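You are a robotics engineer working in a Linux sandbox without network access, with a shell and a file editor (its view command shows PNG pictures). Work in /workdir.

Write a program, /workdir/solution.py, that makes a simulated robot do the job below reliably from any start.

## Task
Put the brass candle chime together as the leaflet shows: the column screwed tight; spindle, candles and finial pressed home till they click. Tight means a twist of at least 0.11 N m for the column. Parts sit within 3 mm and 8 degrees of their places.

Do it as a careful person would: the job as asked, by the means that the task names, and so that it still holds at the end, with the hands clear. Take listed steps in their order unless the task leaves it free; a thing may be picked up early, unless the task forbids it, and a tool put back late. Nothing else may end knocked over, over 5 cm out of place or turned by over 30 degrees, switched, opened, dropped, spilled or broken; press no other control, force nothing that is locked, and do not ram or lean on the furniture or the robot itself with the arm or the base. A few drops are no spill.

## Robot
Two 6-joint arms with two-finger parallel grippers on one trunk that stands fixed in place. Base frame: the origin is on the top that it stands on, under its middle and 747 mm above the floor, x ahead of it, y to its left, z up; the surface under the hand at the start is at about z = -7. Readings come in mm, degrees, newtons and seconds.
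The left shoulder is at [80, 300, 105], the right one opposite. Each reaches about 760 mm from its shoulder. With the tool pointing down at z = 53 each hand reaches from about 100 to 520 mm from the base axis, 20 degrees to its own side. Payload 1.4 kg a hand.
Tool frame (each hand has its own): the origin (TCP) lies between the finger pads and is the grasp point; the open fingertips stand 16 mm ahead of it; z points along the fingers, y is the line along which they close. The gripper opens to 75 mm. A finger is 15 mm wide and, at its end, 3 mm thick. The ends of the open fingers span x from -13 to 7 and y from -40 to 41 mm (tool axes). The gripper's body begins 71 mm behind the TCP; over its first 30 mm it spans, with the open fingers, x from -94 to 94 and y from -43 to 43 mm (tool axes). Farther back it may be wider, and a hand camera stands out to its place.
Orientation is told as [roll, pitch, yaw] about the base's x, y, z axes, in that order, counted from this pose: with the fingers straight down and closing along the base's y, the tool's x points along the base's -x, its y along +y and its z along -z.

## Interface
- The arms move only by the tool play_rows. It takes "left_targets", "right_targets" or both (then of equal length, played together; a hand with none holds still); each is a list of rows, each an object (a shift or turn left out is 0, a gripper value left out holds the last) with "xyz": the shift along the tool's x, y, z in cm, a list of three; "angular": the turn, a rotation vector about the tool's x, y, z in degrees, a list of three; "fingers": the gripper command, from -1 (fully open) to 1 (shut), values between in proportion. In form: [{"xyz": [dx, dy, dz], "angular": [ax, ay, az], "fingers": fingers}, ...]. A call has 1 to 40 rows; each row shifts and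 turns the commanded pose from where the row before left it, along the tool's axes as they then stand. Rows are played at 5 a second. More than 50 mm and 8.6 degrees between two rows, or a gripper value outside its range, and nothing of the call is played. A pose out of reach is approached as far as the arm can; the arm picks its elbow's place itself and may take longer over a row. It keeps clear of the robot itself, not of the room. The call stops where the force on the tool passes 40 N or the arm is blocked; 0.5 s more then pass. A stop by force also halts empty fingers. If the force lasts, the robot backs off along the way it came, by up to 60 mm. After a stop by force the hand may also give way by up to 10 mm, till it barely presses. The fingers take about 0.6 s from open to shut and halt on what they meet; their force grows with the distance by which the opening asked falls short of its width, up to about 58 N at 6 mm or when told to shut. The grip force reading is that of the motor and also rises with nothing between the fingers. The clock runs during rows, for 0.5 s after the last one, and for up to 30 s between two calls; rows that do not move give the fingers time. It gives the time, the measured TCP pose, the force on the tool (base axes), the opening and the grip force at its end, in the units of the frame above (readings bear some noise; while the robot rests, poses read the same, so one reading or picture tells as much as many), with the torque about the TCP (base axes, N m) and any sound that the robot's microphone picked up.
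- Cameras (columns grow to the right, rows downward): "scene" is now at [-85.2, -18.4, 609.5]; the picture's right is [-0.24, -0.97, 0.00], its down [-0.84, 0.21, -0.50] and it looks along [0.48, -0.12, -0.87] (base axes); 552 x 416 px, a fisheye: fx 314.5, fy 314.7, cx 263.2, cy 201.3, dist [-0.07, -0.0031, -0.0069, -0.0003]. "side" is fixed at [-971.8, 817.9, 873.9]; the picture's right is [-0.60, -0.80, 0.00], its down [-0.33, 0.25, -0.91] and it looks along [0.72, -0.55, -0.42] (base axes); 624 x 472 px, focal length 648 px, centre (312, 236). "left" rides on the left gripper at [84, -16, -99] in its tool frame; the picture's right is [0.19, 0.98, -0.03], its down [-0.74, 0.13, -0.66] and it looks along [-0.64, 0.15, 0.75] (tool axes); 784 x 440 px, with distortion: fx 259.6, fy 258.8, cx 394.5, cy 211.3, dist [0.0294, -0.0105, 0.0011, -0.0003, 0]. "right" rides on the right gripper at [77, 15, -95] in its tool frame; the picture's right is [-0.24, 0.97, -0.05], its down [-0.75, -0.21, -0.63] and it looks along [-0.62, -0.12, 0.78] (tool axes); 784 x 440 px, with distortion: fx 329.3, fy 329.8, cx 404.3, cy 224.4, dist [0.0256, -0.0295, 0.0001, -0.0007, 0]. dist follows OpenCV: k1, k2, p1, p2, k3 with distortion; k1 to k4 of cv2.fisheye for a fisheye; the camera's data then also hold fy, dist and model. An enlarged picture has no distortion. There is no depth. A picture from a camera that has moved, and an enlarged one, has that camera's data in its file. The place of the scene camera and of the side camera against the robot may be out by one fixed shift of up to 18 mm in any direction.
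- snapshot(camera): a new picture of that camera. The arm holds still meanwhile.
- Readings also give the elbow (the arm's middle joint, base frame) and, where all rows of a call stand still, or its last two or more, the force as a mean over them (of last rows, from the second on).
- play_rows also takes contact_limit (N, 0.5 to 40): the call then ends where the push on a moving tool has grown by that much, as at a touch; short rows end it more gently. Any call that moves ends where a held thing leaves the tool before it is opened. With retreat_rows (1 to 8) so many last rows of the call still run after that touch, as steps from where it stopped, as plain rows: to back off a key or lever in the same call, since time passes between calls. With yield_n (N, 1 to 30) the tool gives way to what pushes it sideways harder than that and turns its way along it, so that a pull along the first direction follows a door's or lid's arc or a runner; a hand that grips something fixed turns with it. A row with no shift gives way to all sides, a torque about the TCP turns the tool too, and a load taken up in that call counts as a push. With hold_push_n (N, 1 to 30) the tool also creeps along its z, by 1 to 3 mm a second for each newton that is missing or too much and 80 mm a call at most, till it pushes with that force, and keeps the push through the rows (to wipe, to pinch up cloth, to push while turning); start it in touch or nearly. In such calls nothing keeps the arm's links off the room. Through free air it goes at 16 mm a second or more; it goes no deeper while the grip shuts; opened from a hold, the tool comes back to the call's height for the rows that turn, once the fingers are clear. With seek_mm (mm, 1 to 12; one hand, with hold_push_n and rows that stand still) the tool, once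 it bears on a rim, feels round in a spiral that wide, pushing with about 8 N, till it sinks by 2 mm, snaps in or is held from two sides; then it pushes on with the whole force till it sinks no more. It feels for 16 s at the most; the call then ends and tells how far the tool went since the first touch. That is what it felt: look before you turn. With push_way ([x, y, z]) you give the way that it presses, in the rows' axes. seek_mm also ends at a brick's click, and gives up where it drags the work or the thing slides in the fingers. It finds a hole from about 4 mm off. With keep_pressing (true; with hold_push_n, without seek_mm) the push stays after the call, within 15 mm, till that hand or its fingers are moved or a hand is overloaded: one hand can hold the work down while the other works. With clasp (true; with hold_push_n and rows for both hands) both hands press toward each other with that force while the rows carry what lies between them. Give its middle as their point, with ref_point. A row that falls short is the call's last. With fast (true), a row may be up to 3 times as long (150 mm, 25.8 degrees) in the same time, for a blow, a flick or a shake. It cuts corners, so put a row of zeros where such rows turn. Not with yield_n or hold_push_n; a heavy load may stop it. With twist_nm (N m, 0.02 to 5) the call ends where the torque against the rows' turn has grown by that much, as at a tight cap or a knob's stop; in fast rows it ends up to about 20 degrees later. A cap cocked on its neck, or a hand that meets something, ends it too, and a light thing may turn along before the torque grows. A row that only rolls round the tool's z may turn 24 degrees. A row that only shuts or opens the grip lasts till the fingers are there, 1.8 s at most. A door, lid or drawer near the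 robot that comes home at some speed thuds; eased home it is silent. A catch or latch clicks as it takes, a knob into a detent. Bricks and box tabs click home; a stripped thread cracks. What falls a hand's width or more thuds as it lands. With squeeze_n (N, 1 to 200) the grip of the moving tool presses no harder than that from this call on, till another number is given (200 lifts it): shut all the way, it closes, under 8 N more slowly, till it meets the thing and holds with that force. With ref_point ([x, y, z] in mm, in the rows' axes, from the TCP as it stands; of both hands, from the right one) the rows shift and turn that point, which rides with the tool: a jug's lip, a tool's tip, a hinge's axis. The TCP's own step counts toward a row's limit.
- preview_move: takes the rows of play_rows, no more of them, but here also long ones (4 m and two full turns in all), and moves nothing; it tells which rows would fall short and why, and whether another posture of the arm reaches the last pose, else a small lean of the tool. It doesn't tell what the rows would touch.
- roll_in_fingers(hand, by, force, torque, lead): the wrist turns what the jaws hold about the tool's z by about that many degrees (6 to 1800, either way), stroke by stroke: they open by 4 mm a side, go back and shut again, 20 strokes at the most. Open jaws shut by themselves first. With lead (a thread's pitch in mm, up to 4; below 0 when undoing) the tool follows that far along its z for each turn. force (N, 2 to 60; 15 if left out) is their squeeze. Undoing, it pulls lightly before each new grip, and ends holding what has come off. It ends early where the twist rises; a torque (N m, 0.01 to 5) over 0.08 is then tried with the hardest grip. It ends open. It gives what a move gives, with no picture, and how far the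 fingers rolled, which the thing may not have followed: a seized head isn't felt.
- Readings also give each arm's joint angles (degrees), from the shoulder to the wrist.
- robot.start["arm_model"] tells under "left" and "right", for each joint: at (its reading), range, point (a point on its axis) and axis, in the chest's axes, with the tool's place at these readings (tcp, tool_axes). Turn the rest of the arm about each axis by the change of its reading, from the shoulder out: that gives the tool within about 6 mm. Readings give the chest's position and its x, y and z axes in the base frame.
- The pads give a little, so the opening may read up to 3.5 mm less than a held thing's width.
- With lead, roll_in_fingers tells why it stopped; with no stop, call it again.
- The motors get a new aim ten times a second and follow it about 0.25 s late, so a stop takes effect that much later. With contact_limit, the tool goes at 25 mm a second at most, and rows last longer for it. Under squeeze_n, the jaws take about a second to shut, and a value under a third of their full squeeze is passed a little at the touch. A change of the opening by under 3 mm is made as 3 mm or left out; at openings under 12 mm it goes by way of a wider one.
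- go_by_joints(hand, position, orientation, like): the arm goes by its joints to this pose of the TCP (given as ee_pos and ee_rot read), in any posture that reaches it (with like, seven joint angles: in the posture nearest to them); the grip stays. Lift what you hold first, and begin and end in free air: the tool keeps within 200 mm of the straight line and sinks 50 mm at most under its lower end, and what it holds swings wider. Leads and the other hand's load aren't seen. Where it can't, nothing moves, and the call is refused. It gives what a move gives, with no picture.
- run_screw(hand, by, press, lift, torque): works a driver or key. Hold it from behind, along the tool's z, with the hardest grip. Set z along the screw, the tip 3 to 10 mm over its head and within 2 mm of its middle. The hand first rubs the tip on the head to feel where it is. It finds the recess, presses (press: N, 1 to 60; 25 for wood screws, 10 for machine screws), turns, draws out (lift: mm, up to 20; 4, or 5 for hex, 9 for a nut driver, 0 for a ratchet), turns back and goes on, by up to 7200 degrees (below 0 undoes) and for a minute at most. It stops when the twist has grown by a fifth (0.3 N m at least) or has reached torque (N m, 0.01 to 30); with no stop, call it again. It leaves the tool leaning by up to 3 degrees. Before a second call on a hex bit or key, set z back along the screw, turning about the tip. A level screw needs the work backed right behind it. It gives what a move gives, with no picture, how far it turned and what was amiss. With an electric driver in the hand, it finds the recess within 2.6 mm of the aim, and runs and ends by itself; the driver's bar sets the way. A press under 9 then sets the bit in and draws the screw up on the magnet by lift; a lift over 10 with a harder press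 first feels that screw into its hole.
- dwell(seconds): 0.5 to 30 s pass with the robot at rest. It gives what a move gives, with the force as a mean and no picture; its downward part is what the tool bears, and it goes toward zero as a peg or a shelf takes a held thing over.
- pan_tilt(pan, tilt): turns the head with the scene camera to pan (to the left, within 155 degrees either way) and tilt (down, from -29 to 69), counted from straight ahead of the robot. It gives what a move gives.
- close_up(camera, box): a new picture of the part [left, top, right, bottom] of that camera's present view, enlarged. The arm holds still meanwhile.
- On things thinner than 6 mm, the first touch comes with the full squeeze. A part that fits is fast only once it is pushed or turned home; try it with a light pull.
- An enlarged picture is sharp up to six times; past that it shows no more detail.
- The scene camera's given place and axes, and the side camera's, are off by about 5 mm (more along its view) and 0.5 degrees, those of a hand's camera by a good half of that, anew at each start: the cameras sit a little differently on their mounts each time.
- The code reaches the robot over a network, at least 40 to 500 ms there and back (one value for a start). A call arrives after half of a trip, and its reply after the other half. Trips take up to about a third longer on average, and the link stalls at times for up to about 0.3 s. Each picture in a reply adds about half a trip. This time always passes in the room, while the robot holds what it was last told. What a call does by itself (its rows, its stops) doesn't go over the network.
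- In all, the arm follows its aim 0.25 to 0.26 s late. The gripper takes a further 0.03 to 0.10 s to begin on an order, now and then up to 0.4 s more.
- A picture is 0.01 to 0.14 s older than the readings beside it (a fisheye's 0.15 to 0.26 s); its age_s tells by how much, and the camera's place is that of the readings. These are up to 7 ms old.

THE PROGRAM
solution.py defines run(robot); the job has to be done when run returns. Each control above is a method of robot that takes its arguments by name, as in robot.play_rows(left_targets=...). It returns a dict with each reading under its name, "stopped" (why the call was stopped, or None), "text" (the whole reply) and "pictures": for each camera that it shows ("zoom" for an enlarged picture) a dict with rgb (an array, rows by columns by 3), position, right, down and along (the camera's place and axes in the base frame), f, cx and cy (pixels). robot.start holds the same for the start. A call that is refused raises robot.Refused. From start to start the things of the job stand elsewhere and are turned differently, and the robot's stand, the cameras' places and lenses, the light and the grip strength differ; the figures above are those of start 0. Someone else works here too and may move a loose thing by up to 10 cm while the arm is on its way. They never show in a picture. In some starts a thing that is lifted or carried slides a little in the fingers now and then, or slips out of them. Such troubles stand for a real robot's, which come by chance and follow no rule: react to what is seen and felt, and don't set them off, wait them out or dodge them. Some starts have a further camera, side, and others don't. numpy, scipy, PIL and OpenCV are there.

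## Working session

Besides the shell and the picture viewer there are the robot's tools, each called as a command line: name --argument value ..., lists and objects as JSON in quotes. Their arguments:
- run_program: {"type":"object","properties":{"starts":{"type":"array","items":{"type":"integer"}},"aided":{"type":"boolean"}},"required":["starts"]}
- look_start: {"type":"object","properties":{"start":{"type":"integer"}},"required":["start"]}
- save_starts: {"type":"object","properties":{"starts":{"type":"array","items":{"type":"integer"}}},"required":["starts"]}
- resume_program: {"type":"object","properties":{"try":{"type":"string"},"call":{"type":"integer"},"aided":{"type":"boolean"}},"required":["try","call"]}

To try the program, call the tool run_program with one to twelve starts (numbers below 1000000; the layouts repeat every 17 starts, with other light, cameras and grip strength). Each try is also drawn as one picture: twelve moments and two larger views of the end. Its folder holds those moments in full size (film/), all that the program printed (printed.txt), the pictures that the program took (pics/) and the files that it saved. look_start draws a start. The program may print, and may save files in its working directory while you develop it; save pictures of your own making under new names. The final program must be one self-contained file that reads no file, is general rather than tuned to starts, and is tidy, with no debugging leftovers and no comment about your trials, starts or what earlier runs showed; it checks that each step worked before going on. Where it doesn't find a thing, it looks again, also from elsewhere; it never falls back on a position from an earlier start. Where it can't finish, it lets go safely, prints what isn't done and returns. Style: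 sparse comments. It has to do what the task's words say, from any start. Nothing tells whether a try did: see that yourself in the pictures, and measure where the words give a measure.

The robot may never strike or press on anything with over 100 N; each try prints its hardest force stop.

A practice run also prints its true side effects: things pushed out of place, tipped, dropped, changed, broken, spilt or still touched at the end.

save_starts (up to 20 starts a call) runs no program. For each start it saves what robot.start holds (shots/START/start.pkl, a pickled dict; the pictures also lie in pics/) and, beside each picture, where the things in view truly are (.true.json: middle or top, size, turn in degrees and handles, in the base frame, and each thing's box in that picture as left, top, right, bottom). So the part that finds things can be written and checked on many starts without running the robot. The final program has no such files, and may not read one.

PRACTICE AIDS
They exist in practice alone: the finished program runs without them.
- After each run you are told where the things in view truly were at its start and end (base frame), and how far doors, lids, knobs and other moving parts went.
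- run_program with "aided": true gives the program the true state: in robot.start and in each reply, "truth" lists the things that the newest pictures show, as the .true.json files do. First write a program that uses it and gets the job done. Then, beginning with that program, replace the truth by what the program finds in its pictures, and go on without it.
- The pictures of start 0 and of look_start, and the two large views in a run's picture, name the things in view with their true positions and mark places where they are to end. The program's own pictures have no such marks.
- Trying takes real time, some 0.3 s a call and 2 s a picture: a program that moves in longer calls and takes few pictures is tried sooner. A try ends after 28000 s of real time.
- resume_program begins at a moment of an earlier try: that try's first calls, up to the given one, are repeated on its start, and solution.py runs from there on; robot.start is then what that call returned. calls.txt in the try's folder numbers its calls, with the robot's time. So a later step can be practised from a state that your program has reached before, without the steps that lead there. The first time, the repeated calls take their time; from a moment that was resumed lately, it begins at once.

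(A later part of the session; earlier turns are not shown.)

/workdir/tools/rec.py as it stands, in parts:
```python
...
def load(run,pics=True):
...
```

resume_program --try "013_start30" --call 60

```text
start 30: the program ran to its end; ended at 156 s after 3 calls; force stops 0; side effects: none; picture: runs/015_start30/film.png
truly, at the start (base frame, mm): chime base middle [365.0, -6.0, 46.0], turned -30.0 degrees; boat carousel middle [238.0, -296.0, 44.0], turned 51.0 degrees; fan wheel middle [359.0, -323.0, 16.0], turned -30.0 degrees; bell middle [191.0, 245.0, 11.0], turned 80.0 degrees; bell middle [463.0, 133.0, 19.0], turned -131.0 degrees; column middle [143.0, -151.0, 8.0], turned 6.0 degrees; spindle middle [413.0, -196.0, 61.0], turned -92.0 degrees; finial middle [326.0, -420.0, 6.0], turned -103.0 degrees; chime candle middle [339.0, 277.0, 46.0], turned -128.0 degrees; chime candle middle [417.0, 256.0, 46.0], turned 29.0 degrees; chime candle middle [322.0, 168.0, 46.0], turned -174.0 degrees; chime candle middle [388.0, 147.0, 46.0], turned 23.0 degrees; brass parts board middle [335.0, -273.0, 8.0], turned -92.0 degrees; candle board middle [402.0, 190.0, 8.0], turned -108.0 degrees; yellow napkin middle [459.0, 615.0, 11.0], its own corners [[353.0, 680.0, 0.0], [373.0, 588.0, -4.0], [497.0, 510.0, -1.0], [500.0, 666.0, 0.0]], 33% lying open; leaflet middle [617.0, -22.0, 128.0], turned -97.0 degrees
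truly, at the end (base frame, mm): chime base middle [365.0, -6.0, 46.0], turned -30.0 degrees; boat carousel middle [238.0, -296.0, 44.0], turned 51.0 degrees; fan wheel middle [359.0, -323.0, 16.0], turned -30.0 degrees; bell middle [191.0, 245.0, 11.0], turned 80.0 degrees; bell middle [463.0, 133.0, 19.0], turned -131.0 degrees; column middle [143.0, -151.0, 8.0], turned 6.0 degrees; spindle middle [413.0, -196.0, 61.0], turned -92.0 degrees; finial middle [326.0, -420.0, 6.0], turned -103.0 degrees; chime candle middle [339.0, 277.0, 46.0], turned -128.0 degrees; chime candle middle [417.0, 256.0, 46.0], turned 29.0 degrees; chime candle middle [322.0, 168.0, 46.0], turned -174.0 degrees; chime candle middle [388.0, 147.0, 46.0], turned 23.0 degrees; orange t-shirt middle [129.0, -661.0, 31.0], its own corners (two of the hem, then the upper outer ends) [[83.0, -659.0, -1.0], [122.0, -672.0, -3.0], [162.0, -740.0, -3.0], [126.0, -557.0, -3.0]], the middle of its top edge [184.0, -656.0, 3.0], 20% lying open; yellow napkin middle [459.0, 615.0, 11.0], its own corners [[353.0, 680.0, 0.0], [373.0, 588.0, -4.0], [497.0, 510.0, -1.0], [500.0, 666.0, 0.0]], 33% lying open; brass parts board middle [335.0, -273.0, 8.0], turned -92.0 degrees
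```

```bash
cd /workdir; python3 - <<'E'
import pickle,numpy as np,collections
O=pickle.load(open('runs/015_start30/probe.pkl','rb'))
print(collections.Counter((o[0],o[2][:50]) for o in O))
names=['fore','l3','l4','palm','f','f']
for w,wn in enumerate(['plate','foot','mast','link0','link1','other']):
    d=collections.defaultdict(list)
    for o in O:
        if o[0]==w and o[1]>=0: d[names[o[3][:,w].argmin()]].append('%d/%d'%(o[3][:,w].min(),o[4][:,w].min())+('' if 'meet' in o[2] else '*'))
    print(wn); [print('  ',k,' '.join(v)) for k,v in d.items()]
E
```

```text
Counter({(0, "the arm would meet the robot's body"): 1, (2, 'every row is in reach'): 1, (5, 'every row is in reach'): 1})
plate
   f -3/1
foot
mast
   f 2/19*
link0
link1
other
   l3 -2/5*
```

```bash
cd /workdir && ls && wc -l src/*.py && cat src/a_geom.py src/b_shape.py
```

```text
exp
pics
runs
shots
solution.py
src
start0
tools
v
  112 src/a_geom.py
  128 src/b_shape.py
  147 src/c_parts.py
  120 src/d_view.py
   79 src/dev.py
  257 src/e_belief.py
  250 src/f_arm.py
  130 src/g_space.py
   54 src/h_find.py
  281 src/i_cell.py
  109 src/j_plan.py
  164 src/k_work.py
 1831 total
"""Puts the brass candle chime together with two arms, guided by their cameras and the head's."""
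import itertools
import math
from dataclasses import dataclass
from functools import cached_property

import cv2
import numpy as np
from scipy import ndimage
from scipy.linalg import block_diag
from scipy.sparse.csgraph import dijkstra
from scipy.spatial import ConvexHull, cKDTree
from scipy.spatial.transform import Rotation

X, Y, UP = np.eye(3)
RAD = math.pi / 180
norm = np.linalg.norm


# ---------------------------------------------------------------- geometry

def unit(v):
    v = np.asarray(v, float)
    return v / np.maximum(norm(v, axis=-1, keepdims=True), 1e-12)


def rot(vector):
    return cv2.Rodrigues(np.asarray(vector, float))[0]


def rotvec(R):
    return Rotation.from_matrix(R).as_rotvec()


def pose(R=None, p=(0, 0, 0)):
    T = np.eye(4)
    if R is not None:
        T[:3, :3] = R
    T[:3, 3] = p
    return T


def spin(axis, degrees):
    a = np.asarray(degrees, float) * RAD
    T = np.zeros((*a.shape, 4, 4))
    i, j = (axis + 1) % 3, (axis + 2) % 3
    T[..., axis, axis] = T[..., 3, 3] = 1
    T[..., i, i] = T[..., j, j] = np.cos(a)
    T[..., j, i] = np.sin(a)
    T[..., i, j] = -T[..., j, i]
    return T


def inv(T):
    return pose(T[:3, :3].T, -T[:3, :3].T @ T[:3, 3])


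def apply(T, points):
    return np.asarray(points, float) @ T[:3, :3].T + T[:3, 3]


def shifted(T, shift):
    return pose(T[:3, :3], T[:3, 3] + shift)


def nudged(T, step):
    """T shifted by step[:3] and turned about its own origin by step[3:], both in base axes."""
    return pose(rot(step[3:]) @ T[:3, :3], T[:3, 3] + step[:3])


def offset(T, origin):
    return np.r_[T[:3, 3] - origin[:3, 3], rotvec(T[:3, :3] @ origin[:3, :3].T)]


def line(a, b, step):
    gap = offset(b, a)
    count = int(max(norm(gap[:3]), 150 * norm(gap[3:])) / step) + 1
    return np.array([nudged(a, gap * (k + 1) / count) for k in range(count)])


def angle(a, b):
    return math.degrees(math.acos(np.clip(unit(a) @ unit(b), -1, 1)))


def swing(a, b):
    """The least turn that takes direction a to b."""
    return rot(unit(np.cross(a, b)) * angle(a, b) * RAD)


def backed(T, distance):
    return T @ pose(p=-distance * UP)


def raised(T, height):
    return pose(p=height * UP) @ T


def realigned(T, true):
    """The pose true, turned about its own axis to be as like T as may be."""
    return pose(swing(T[:3, 2], true[:3, 2]) @ T[:3, :3], true[:3, 3])


def frame(z, x=X):
    z = unit(z)
    if norm(np.cross(z, x)) < 1e-3:
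        x = np.roll(z, 1) * (1, -1, 1) + 0.1 * Y
    y = unit(np.cross(z, x))
    return np.column_stack([np.cross(y, z), y, z])


def heading(degrees):
    return np.array([math.cos(degrees * RAD), math.sin(degrees * RAD), 0.0])
from a_geom import *  # DEV


# ---------------------------------------------------------------- solids and their outlines

def hull(points):
    planes = ConvexHull(np.asarray(points, float)).equations
    return np.unique(planes.round(5), axis=0)


def box(x, y, z):
    return np.array(list(itertools.product(x, y, z)), float)


def ring(radius, z, count):
    a = (np.arange(count) + 0.5) * 2 * math.pi / count
    return np.column_stack([radius * np.cos(a), radius * np.sin(a), np.full(count, float(z))])


def between(a, b, step):
    count = max(1, round(norm(np.subtract(b, a)) / step))
    return np.linspace(a, b, 2 * count + 1)[1::2]


def thinned(points, size):
    return points[np.unique(np.round(points / size), axis=0, return_index=True)[1]]


class Shape:
    """A solid of turned profiles [(x, y, [(r, z), ...])], flat polygons, convex blocks and bare edges."""

    def __init__(self, lathes=(), plates=(), blocks=(), wires=(), step=1.5):
        edges, sides, cones, skin = [np.zeros((0, 14))], [], [], []
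        for x, y, profile in lathes:
            profile, at = np.array(profile, float), np.array([x, y, 0.0])
            along = unit(np.diff(profile, axis=0))
            out = along[:, ::-1] * (1, -1)
            for a, b, n in zip(profile, profile[1:], out):
                for r, z in between(a, b, 1.5 * step):
                    skin.append(at + ring(r, z, int(4 + 3 * r / step)))
                if b[1] > a[1]:
                    cones.append([x, y, *a, *b])
                    sides += [[x, y, *p, *n, way] for p in between(a, b, step) for way in (1, -1)]
            for (r, z), n1, n2, ahead in zip(profile[1:], out, out[1:], along[1:]):
                radial = ring(1, 0, int(np.clip(2 * math.pi * r / step, 12, 90)))
                flags = np.tile([ahead @ n1 < 0, n1 @ n2 < 0.65], (len(radial), 1))
                edges.append(np.hstack([at + r * radial + z * UP, np.cross(UP, radial),
                                        n1[0] * radial + n1[1] * UP, n2[0] * radial + n2[1] * UP, flags]))
        self.blocks = [hull(b) for b in blocks]
        self.corners = np.vstack([np.zeros((0, 3)), *blocks])
        for corners, planes in zip(blocks, self.blocks):
            chords = np.vstack([corners] + [between(a, b, 12) for a, b in itertools.combinations(corners, 2)])
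            skin.append(thinned(chords[(chords @ planes[:, :3].T + planes[:, 3]).max(1) > -1], 14))
        for corners in plates:
            corners = np.array(corners, float)
            middle = corners.mean(0)
            face = unit(np.cross(corners[0] - middle, corners[1] - middle))
            self.blocks.append(hull(np.vstack([corners + 0.1 * face, corners - 0.1 * face])))
            for a, b in zip(corners, np.roll(corners, -1, 0)):
                out = 0.001 * unit(np.cross(b - a, face))
                rim = between(a, b, step)
                edges.append([[*p, *unit(b - a), *(out + face), *(out - face), 1, 1] for p in rim])
                skin += [middle + share * (rim[::2] - middle) for share in (0.5, 0.9)] + [[a]]
        for a, b in itertools.chain(*map(itertools.pairwise, wires)):
            across, _, along = frame(np.subtract(b, a)).T
            edges.append([[*p, *along, *across, *-across, 1, 1] for p in between(a, b, step)])
        self.edges, self.sides = np.vstack(edges), np.reshape(sides, (-1, 7))
        skin = np.vstack([self.corners, self.edges[:, :3], *skin])
        self.cones, self.skin = np.reshape(cones, (-1, 6)), thinned(skin, 2 + 1.5 * step)
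        self.middle = (skin.min(0) + skin.max(0)) / 2
        self.radius = norm(skin - self.middle, axis=1).max()
        self.cage = box(*zip(skin.min(0), skin.max(0)))

    @cached_property
    def faces(self):
        most = max(len(b) for b in self.blocks)
        return np.stack([np.resize(b, (most, 4)) for b in self.blocks], 1).astype(np.float32)

    def distance(self, points):
        """No more than each point's distance from the blocks; below 0 inside."""
        faces = self.faces.reshape(-1, 4)
        heights = faces[:, :3] @ points.T.astype(np.float32) + faces[:, 3:]
        return heights.reshape(*self.faces.shape[:2], -1).max(0).min(0)

    def hides(self, points, eye):
        """Which of the points this solid hides from the eye."""
        hidden = np.zeros(len(points), bool)
        d = eye - points
        t = np.clip(((self.middle - points) * d).sum(1) / (d * d).sum(1), 0, 1)
        near = np.flatnonzero(norm(points + t[:, None] * d - self.middle, axis=1) < self.radius)
        if not len(near):
            return hidden
        p, d = points[near], d[near] + 1e-7
        if len(self.cones):
            x, y, r0, z0, r1, z1 = self.cones.T
            ta, tb = (z0 - p[:, 2:]) / d[:, 2:], (z1 - p[:, 2:]) / d[:, 2:]
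            first, last = np.maximum(np.minimum(ta, tb), 0), np.minimum(np.maximum(ta, tb), 1)
            slope = (r1 - r0) / (z1 - z0)
            px, py, r, dr = p[:, :1] - x, p[:, 1:2] - y, r0 + slope * (p[:, 2:] - z0), slope * d[:, 2:]
            a = d[:, :1] ** 2 + d[:, 1:2] ** 2 - dr * dr
            b, c = px * d[:, :1] + py * d[:, 1:2] - r * dr, px * px + py * py - r * r
            t = np.where(a > 0, np.clip(-b / a, first, last), np.where(a * (first + last) + 2 * b > 0, first, last))
            hidden[near] = ((first < last) & ((a * t + 2 * b) * t + c < 0)).any(1)
        for planes in self.blocks:
            if (planes @ (*eye, 1)).max() < 0:
                continue
            rate = d @ planes[:, :3].T
            t = -(p @ planes[:, :3].T + planes[:, 3]) / rate
            hidden[near] |= np.where(rate < 0, t, 0).max(1, initial=0) < np.where(rate > 0, t, 1).min(1, initial=1)
        return hidden

    def outline(self, eye):
        """Points on the edges that the eye sees: place, tangent, outward normal, whether on the rim."""
        e = self.edges
        sight = eye - e[:, :3]
        f1, f2 = (sight * e[:, 6:9]).sum(1) > 0, (sight * e[:, 9:12]).sum(1) > 0
        rim = (e[:, 12] > 0) & (f1 != f2)
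        keep = rim | (e[:, 13] > 0) & f1 & f2
        e, rim = e[keep], rim[keep]
        x, y, r, z, nr, nz, way = self.sides.T
        cos = (nr * r - nz * (eye[2] - z)) / (nr * np.hypot(eye[0] - x, eye[1] - y) + 1e-9)
        a = np.arctan2(eye[1] - y, eye[0] - x) + way * np.arccos(np.clip(cos, -1, 1))
        c, s = np.cos(a), np.sin(a)
        side = np.column_stack([x + r * c, y + r * s, z, -nz * c, -nz * s, nr, nr * c, nr * s, nz])[abs(cos) < 0.98]
        found = np.vstack([np.hstack([e[:, :6], unit(e[:, 6:9] + e[:, 9:12])]), side])
        rim = np.r_[rim, np.ones(len(side), bool)]
        seen = ~self.hides(found[:, :3] + 0.12 * found[:, 6:], eye)
        return found[seen, :3], found[seen, 3:6], found[seen, 6:], rim[seen]
```

```bash
cd /workdir && cat src/c_parts.py src/d_view.py
```

```text
from b_shape import *  # DEV


# ---------------------------------------------------------------- the kit

POSTS = [(54, 0), (-54, 0)]
CUPS = [tuple(62.2 * heading(a)[:2]) for a in (45, 135, 225, 315)]
PLATE_Z, STUD_Z, CUP_Z, SHOULDER_Z, PIN_Z = 8.3, 25, 26.1, 84, 100
BOARD_Z = 8


def turned(*profile):
    return [(0, 0, profile)]


def around(corners, count):
    return [np.array(corners) @ rot(UP * 2 * math.pi * k / count).T for k in range(count)]


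def holder(x, y, radius, top=24):
    return x, y, [(radius + 2, BOARD_Z), (radius, BOARD_Z), (radius, top), (0, top)]


def board(x, y, holders):
    return Shape(holders, wires=[box((x, -x), (y, -y), [BOARD_Z])[[0, 1, 3, 2, 0]]], step=4)


@dataclass(eq=False)
class Kind:
    """A sort of thing; heights count along its axis from its lower end."""
    name: str
    colour: str
    shape: Shape
    period: float = 0       # turn about the axis after which it looks the same; 0 if round
    rests: tuple = (0,)     # tilts in which it may lie, the likeliest first
    mouth: float = 0        # height at which it meets its mate
    bands: tuple = ()       # where to grip: height, lowest height for the fingertips, width

    @property
    def flat(self):
        return self.shape.radius > 90

    def lean(self, T):
        """By about how many degrees the edge of a board may tip it; what stands tall would fall over."""
        width, _, height = np.ptp(self.shape.cage, axis=0)
        return 0.01 if self.flat else 1 if height * abs(T[2, 2]) > 3 * width else 260 / self.shape.radius

    def attitudes(self, tilt):
        step = np.clip(420 / self.shape.radius, 2.5, 15)
        yaws = np.arange(0, 360 if tilt % 180 else self.period or 1, step)
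        rolls = {0, self.period / 2} if tilt % 180 else {0}
        return [spin(2, yaw) @ spin(1, tilt) @ spin(2, roll) @ pose(p=-self.shape.middle)
                for yaw in yaws for roll in rolls]


BASE = Kind('base', 'brass', Shape(
    turned((0, 0), (82, 0), (82, 6), (79.2, PLATE_Z), (0, PLATE_Z))
    + turned((4, PLATE_Z), (3, PLATE_Z), (3, 23.6), (2, STUD_Z), (0, STUD_Z))
    + [(*p, [(9, PLATE_Z), (7, PLATE_Z), (4, 18.3), (4, SHOULDER_Z), (2, SHOULDER_Z), (2, 96.6), (0.6, PIN_Z),
             (0, PIN_Z)]) for p in POSTS]
    + [(*p, [(12, PLATE_Z), (16, 11), (9.4, 11), (9.4, CUP_Z), (6.2, CUP_Z), (6.2, 11)]) for p in CUPS],
    step=2), period=180)
COLUMN = Kind('column', 'brass', Shape(turned(
    (3.3, 3), (3.3, 0), (12, 0), (12, 15), (11.2, 15), (6, 24), (7.75, 35), (5.9, 45), (10, 52), (12.3, 52),
    (12.3, 67), (7.5, 67), (7.5, 85), (2.6, 85), (2.6, 82))),
    rests=(89, 0, 180), bands=((77, 69.5, 15), (59.5, 30, 24.6)))
SPINDLE = Kind('spindle', 'grey', Shape(turned(
    (0, 0), (1.1, 0), (2.5, 3), (2.5, 18), (7, 18), (7, 32), (2.5, 32), (2.5, 111), (1.1, 114), (0, 114))),
    rests=(0, 93), bands=((27, 20.5, 14),))
BELL = Kind('bell', 'grey', Shape(turned(
    (0, 0), (19, 0), (18.3, 4), (14.2, 12), (9.7, 15), (6, 17), (6, 30), (2.3, 30), (2.3, 27)), step=1),
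    rests=(0, 115, 180), mouth=16, bands=((25.5, 19.5, 12),))
CANDLE = Kind('candle', 'red', Shape(turned(
    (0, 0), (4.6, 0), (6, 2), (6, 72.8), (1.6, 79.8), (0.6, 79.8), (0.6, 85), (0, 85))),
    rests=(0, 90), bands=((62, 40, 12),))
CAROUSEL = Kind('carousel', 'brass', Shape(
    turned((0, 36), (36, 36), (36, 37), (6, 37), (6, 80), (2.9, 80), (2.9, 77))
    + [(*30 * heading(a)[:2], [(0, 0), (2.4, 0), (2.4, 5.7), (1, 8), (1, 36)]) for a in (60, 180, 300)],
    around([(29, -8, 37), (29, 8, 37), (29, 12.4, 43), (29, 0, 62), (29, -12.4, 43)], 3)),
    period=120, rests=(0, 123, 85), mouth=36, bands=((70, 55, 12),))
FAN = Kind('fan wheel', 'brass', Shape(
    turned((2.8, 3), (2.8, 0), (8, 0), (8, 24), (2.8, 24), (2.8, 21)),
    around(np.array([(8, -2.4, 0), (57.5, -17.4, 0), (60.7, -16.3, 0), (65.3, -3, 0), (65.3, 3, 0), (60.7, 16.3, 0),
                     (57.5, 17.4, 0), (8, 2.4, 0)]) @ rot(X * 19.6 * RAD).T + 7.8 * UP, 8), step=2),
    period=45, bands=((19.5, 13.5, 16),))
FINIAL = Kind('finial', 'brass', Shape(turned(
    (2.8, 3), (2.8, 0), (8, 0), (8, 12), (5, 12), (9.4, 17.2), (9.3, 22.7), (6.4, 25.8), (2.9, 29), (1, 36),
    (0, 36)), step=1), rests=(85, 0), bands=((19, 5, 18.8),))
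CANDLE_BOARD = Kind('candle board', 'wood', board(90, 110, [holder(x, y, 13) for x in (-45, 45) for y in (-70, 0)]),
                    period=360)
PARTS_BOARD = Kind('parts board', 'wood', board(130, 120, [holder(-80, 70, 11), holder(-80, 0, 2.5, 17)]), period=360)
LEAFLET = Kind('leaflet', 'grey', Shape(
    plates=[[(0, -210, 5), (0, 210, 5), (150, 210, 265), (150, -210, 265)]], step=8), period=360)


@dataclass(eq=False)
class Seat:
    """A part's place on the base; heights are those of its lower end."""
    kind: Kind
    place: tuple
    meet: float             # where it first touches its mate
    home: float
    finish: str

    def pose(self, height=None):
        return pose(p=(*self.place, self.home if height is None else height))


STEPS = [[Seat(COLUMN, (0, 0), STUD_Z, 8, 'screw')],
         [Seat(SPINDLE, (0, 0), 93, 75, 'press')],
         [Seat(BELL, p, 84, 68, 'hang') for p in POSTS],
         [Seat(CANDLE, p, CUP_Z, 10, 'press') for p in CUPS],
         [Seat(CAROUSEL, (0, 0), 153, 71, 'hang')],
         [Seat(FAN, (0, 0), 189, 151, 'hang')],
         [Seat(FINIAL, (0, 0), 189, 176, 'press')]]


# ---------------------------------------------------------------- the robot's build

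JOINTS = [((0, 0, 0), 2), ((20, 0, 0), 1), ((0, 0, 264), 1), ((245, 0, 60), 1), ((74, 0, 0), 2), ((0, 0, 0), 0)]
FLANGE = pose(rot(Y * math.pi / 2), (166.3, 0, -44))
MASSES = np.array([0, 1.47, 0.98, 0.47, 0.4, 0.6])
MASS_CENTRES = np.array([(0, 0, 0), (0, 0, 132), (122, 0, 54), (60, 0, 55), (35, 0, 0), (90, 0, -8)])
FULL_OPENING = 75


def drum(a, b, radius):
    rim = ring(radius * 1.05, 0, 8) @ frame(np.subtract(b, a)).T
    return np.vstack([rim + a, rim + b])


LINK_BLOCKS = [
    [drum((0, 0, -105), (0, 0, 0), 42), drum((20, -42, 0), (20, 42, 0), 36)],
    [box((-28, 28), (-36, 36), (0, 264)), drum((0, -42, 264), (0, 42, 264), 36)],
    [drum((0, 0, 0), (60, 0, 55), 38), box((50, 245), (-32, 32), (35, 85)), drum((245, -36, 60), (245, 36, 60), 32)],
    [box((0, 45), (-38, 38), (-20, 85)), drum((72, 0, 35), (72, 0, 100), 32)],
    [drum((-32, 0, 0), (78, 0, 0), 30)]]
FINGER_BLOCKS = [
    np.array([(x, y, z) for z, back, thick in section for x in (back, 5.5) for y in (0, thick)], float)
    for section in ([(16, -9, 2.5), (-14, -37, 7.5)], [(-14, -37, 7.5), (-42, -66, 19)],
                    [(-42, -66, 19), (-58, -98, 25), (-71, -98, 25)])]
JAW_EDGE = np.array([(-15.5, 0, 3.5), (-5.3, 0, 15.2), (5.5, 0, 15.3), (5.5, 3.1, 15.6), (5.5, 6.1, -4)])
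OPEN_JAWS = Kind('jaws', 'black', Shape(
    wires=[(JAW_EDGE + FULL_OPENING / 2 * Y) * (1, way, 1) for way in (1, -1)], step=0.8))
PALM_BLOCK = box((-98, 7), (-48, 48), (-92, -66))
FIXED = Shape(blocks=[box((18, 102), (180, 402), (-10, 2)), box((18, 102), (-402, -180), (-10, 2)),
                      drum((0, 0, -10), (0, 0, 55), 54), drum((0, 0, 50), (-70, 0, 330), 34)])
from c_parts import *  # DEV


# ---------------------------------------------------------------- pictures

WAYS = 8


def ramp(value, low, high):
    return np.clip((value - low) / (high - low), 0, 1)


def camera_pose(picture):
    axes = np.column_stack([picture[key] for key in ('right', 'down', 'along')])
    return pose(Rotation.from_matrix(axes).as_matrix(), picture['position'])


def way_of(normals):
    return np.round(np.arctan2(normals[..., 1], normals[..., 0]) * WAYS / math.pi).astype(int) % WAYS


class Lens:
    """Where directions fall in a camera's plain, distorted picture."""

    def __init__(self, picture):
        self.f = np.array([picture['f'], picture.get('fy', picture['f'])])
        self.centre = np.array([picture['cx'], picture['cy']])
        self.size = np.array(picture['rgb'].shape[1::-1])
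        self.fisheye = picture.get('model') == 'fisheye'
        self.k = np.r_[1, list(picture.get('dist', ()))[:4 if self.fisheye else 2]][::-1]

    def pixels(self, points):
        flat = points[..., :2] / np.maximum(points[..., 2:], 1e-3)
        r = norm(flat, axis=-1, keepdims=True) + 1e-9
        bent = np.arctan(r) if self.fisheye else r
        return self.centre + self.f * flat / r * bent * np.polyval(self.k, np.minimum(bent, 1.4) ** 2)

    def shows(self, points, border=0):
        uv = self.pixels(points)
        return ((uv > border) & (uv < self.size - border)).all(-1) & (points[..., 2] > 20)


class View:
    """An enlarged picture, good for as long as its camera stands still."""

    def __init__(self, camera, rgb, f, centre):
        self.camera, self.rgb, self.f, self.centre = camera, np.ascontiguousarray(rgb), f, np.array(centre)
        self.size = np.array(rgb.shape[1::-1])

    def pixels(self, local):
        return self.centre + self.f * local[..., :2] / np.maximum(local[..., 2:], 1)

    def project(self, points):
        return self.pixels(apply(inv(self.camera.pose()), points))

    def inside(self, uv, border=3):
        return ((uv > border) & (uv < self.size - 1 - border)).all(-1)

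    def colour_at(self, colour, points):
        """How much the picture looks like that material at each point; NaN outside it."""
        uv = self.project(points)
        u, v = np.moveaxis(uv.clip(0, self.size - 1).round().astype(int), -1, 0)
        return np.where(self.inside(uv), self.colours[colour][v, u], np.nan)

    @cached_property
    def smooth(self):
        return cv2.GaussianBlur(self.rgb.astype(np.float32), (0, 0), 0.9)

    @cached_property
    def slopes(self):
        return [cv2.Sobel(self.smooth, -1, *order, scale=1 / 8) for order in ((1, 0), (0, 1))]

    @cached_property
    def grain(self):
        return 0.6 + float(np.percentile(norm(self.slopes[0][::5, ::5], axis=2), 40))

    @cached_property
    def edge_distance(self):
        """For each of WAYS edge directions, every pixel's distance to the nearest such edge."""
        gx, gy = self.slopes
        found = cv2.Canny((8 * gx).astype(np.int16), (8 * gy).astype(np.int16), 10 * self.grain, 20 * self.grain,
                          L2gradient=True)
        v, u = np.nonzero(found)
        a, b = gx[v, u], gy[v, u]
        way = np.arctan2(2 * (a * b).sum(1), (a * a - b * b).sum(1)) * WAYS / (2 * math.pi)
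        maps = np.empty((WAYS, *found.shape), np.uint8)
        for k in range(WAYS):
            alike = abs((way - k + WAYS / 2) % WAYS - WAYS / 2) < 0.85
            free = np.ones(found.shape, np.uint8)
            free[v[alike], u[alike]] = 0
            maps[k] = cv2.convertScaleAbs(cv2.distanceTransform(free, cv2.DIST_L2, 3))
        return maps

    @cached_property
    def colours(self):
        """How much each pixel looks like each material, from 0 to 1."""
        r, g, b = np.moveaxis(np.log(self.smooth + 8), 2, 0)
        yellow, red = g - b, r - g
        return {
            'brass': ramp(yellow, 0.28, 0.5) * ramp(red, 0.75, 0.55),
            'red': ramp(red, 0.5, 0.8) * ramp(yellow, 0.55, 0.35),
            'wood': ramp(yellow, 0.04, 0.12) * ramp(yellow, 0.55, 0.42) * ramp(red, -0.08, 0) * ramp(g, 4.5, 4.8),
            'grey': ramp(abs(r - b), 0.25, 0.12) * ramp(abs(red), 0.3, 0.15) * ramp(g, 4.1, 4.5)}

    def edges_across(self, uv, normals, reach):
        """The strongest edges along each normal: their offsets in pixels and how sure they are."""
        steps = np.arange(-math.ceil(reach) - 1, math.ceil(reach) + 2)
        grid = (uv[:, None] + steps[:, None] * normals[:, None]).astype(np.float32)
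        aside = (1.5 * normals[:, None, ::-1] * (1, -1)).astype(np.float32)
        gx, gy = [sum(cv2.remap(g, grid + k * aside, None, cv2.INTER_LINEAR) for k in (-1, 0, 1)) / 3
                  for g in self.slopes]
        nx, ny = normals.T[:, :, None, None].astype(np.float32)
        across, along = norm(gx * nx + gy * ny, axis=2), norm(gx * ny - gy * nx, axis=2)
        before, here, after = across[:, :-2], across[:, 1:-1], across[:, 2:]
        peak = (here >= before) & (here > after) & (here > 2.5 * along[:, 1:-1])
        strength = np.maximum(here - self.grain, 0) * peak
        offsets = steps[1:-1] + np.clip(0.5 * (after - before) / np.maximum(2 * here - before - after, 1e-6), -1, 1)
        best = np.argsort(-strength, axis=1)[:, :5]
        strength = np.take_along_axis(strength, best, 1)
        return np.take_along_axis(offsets, best, 1), strength / (strength + 3 * self.grain)
```

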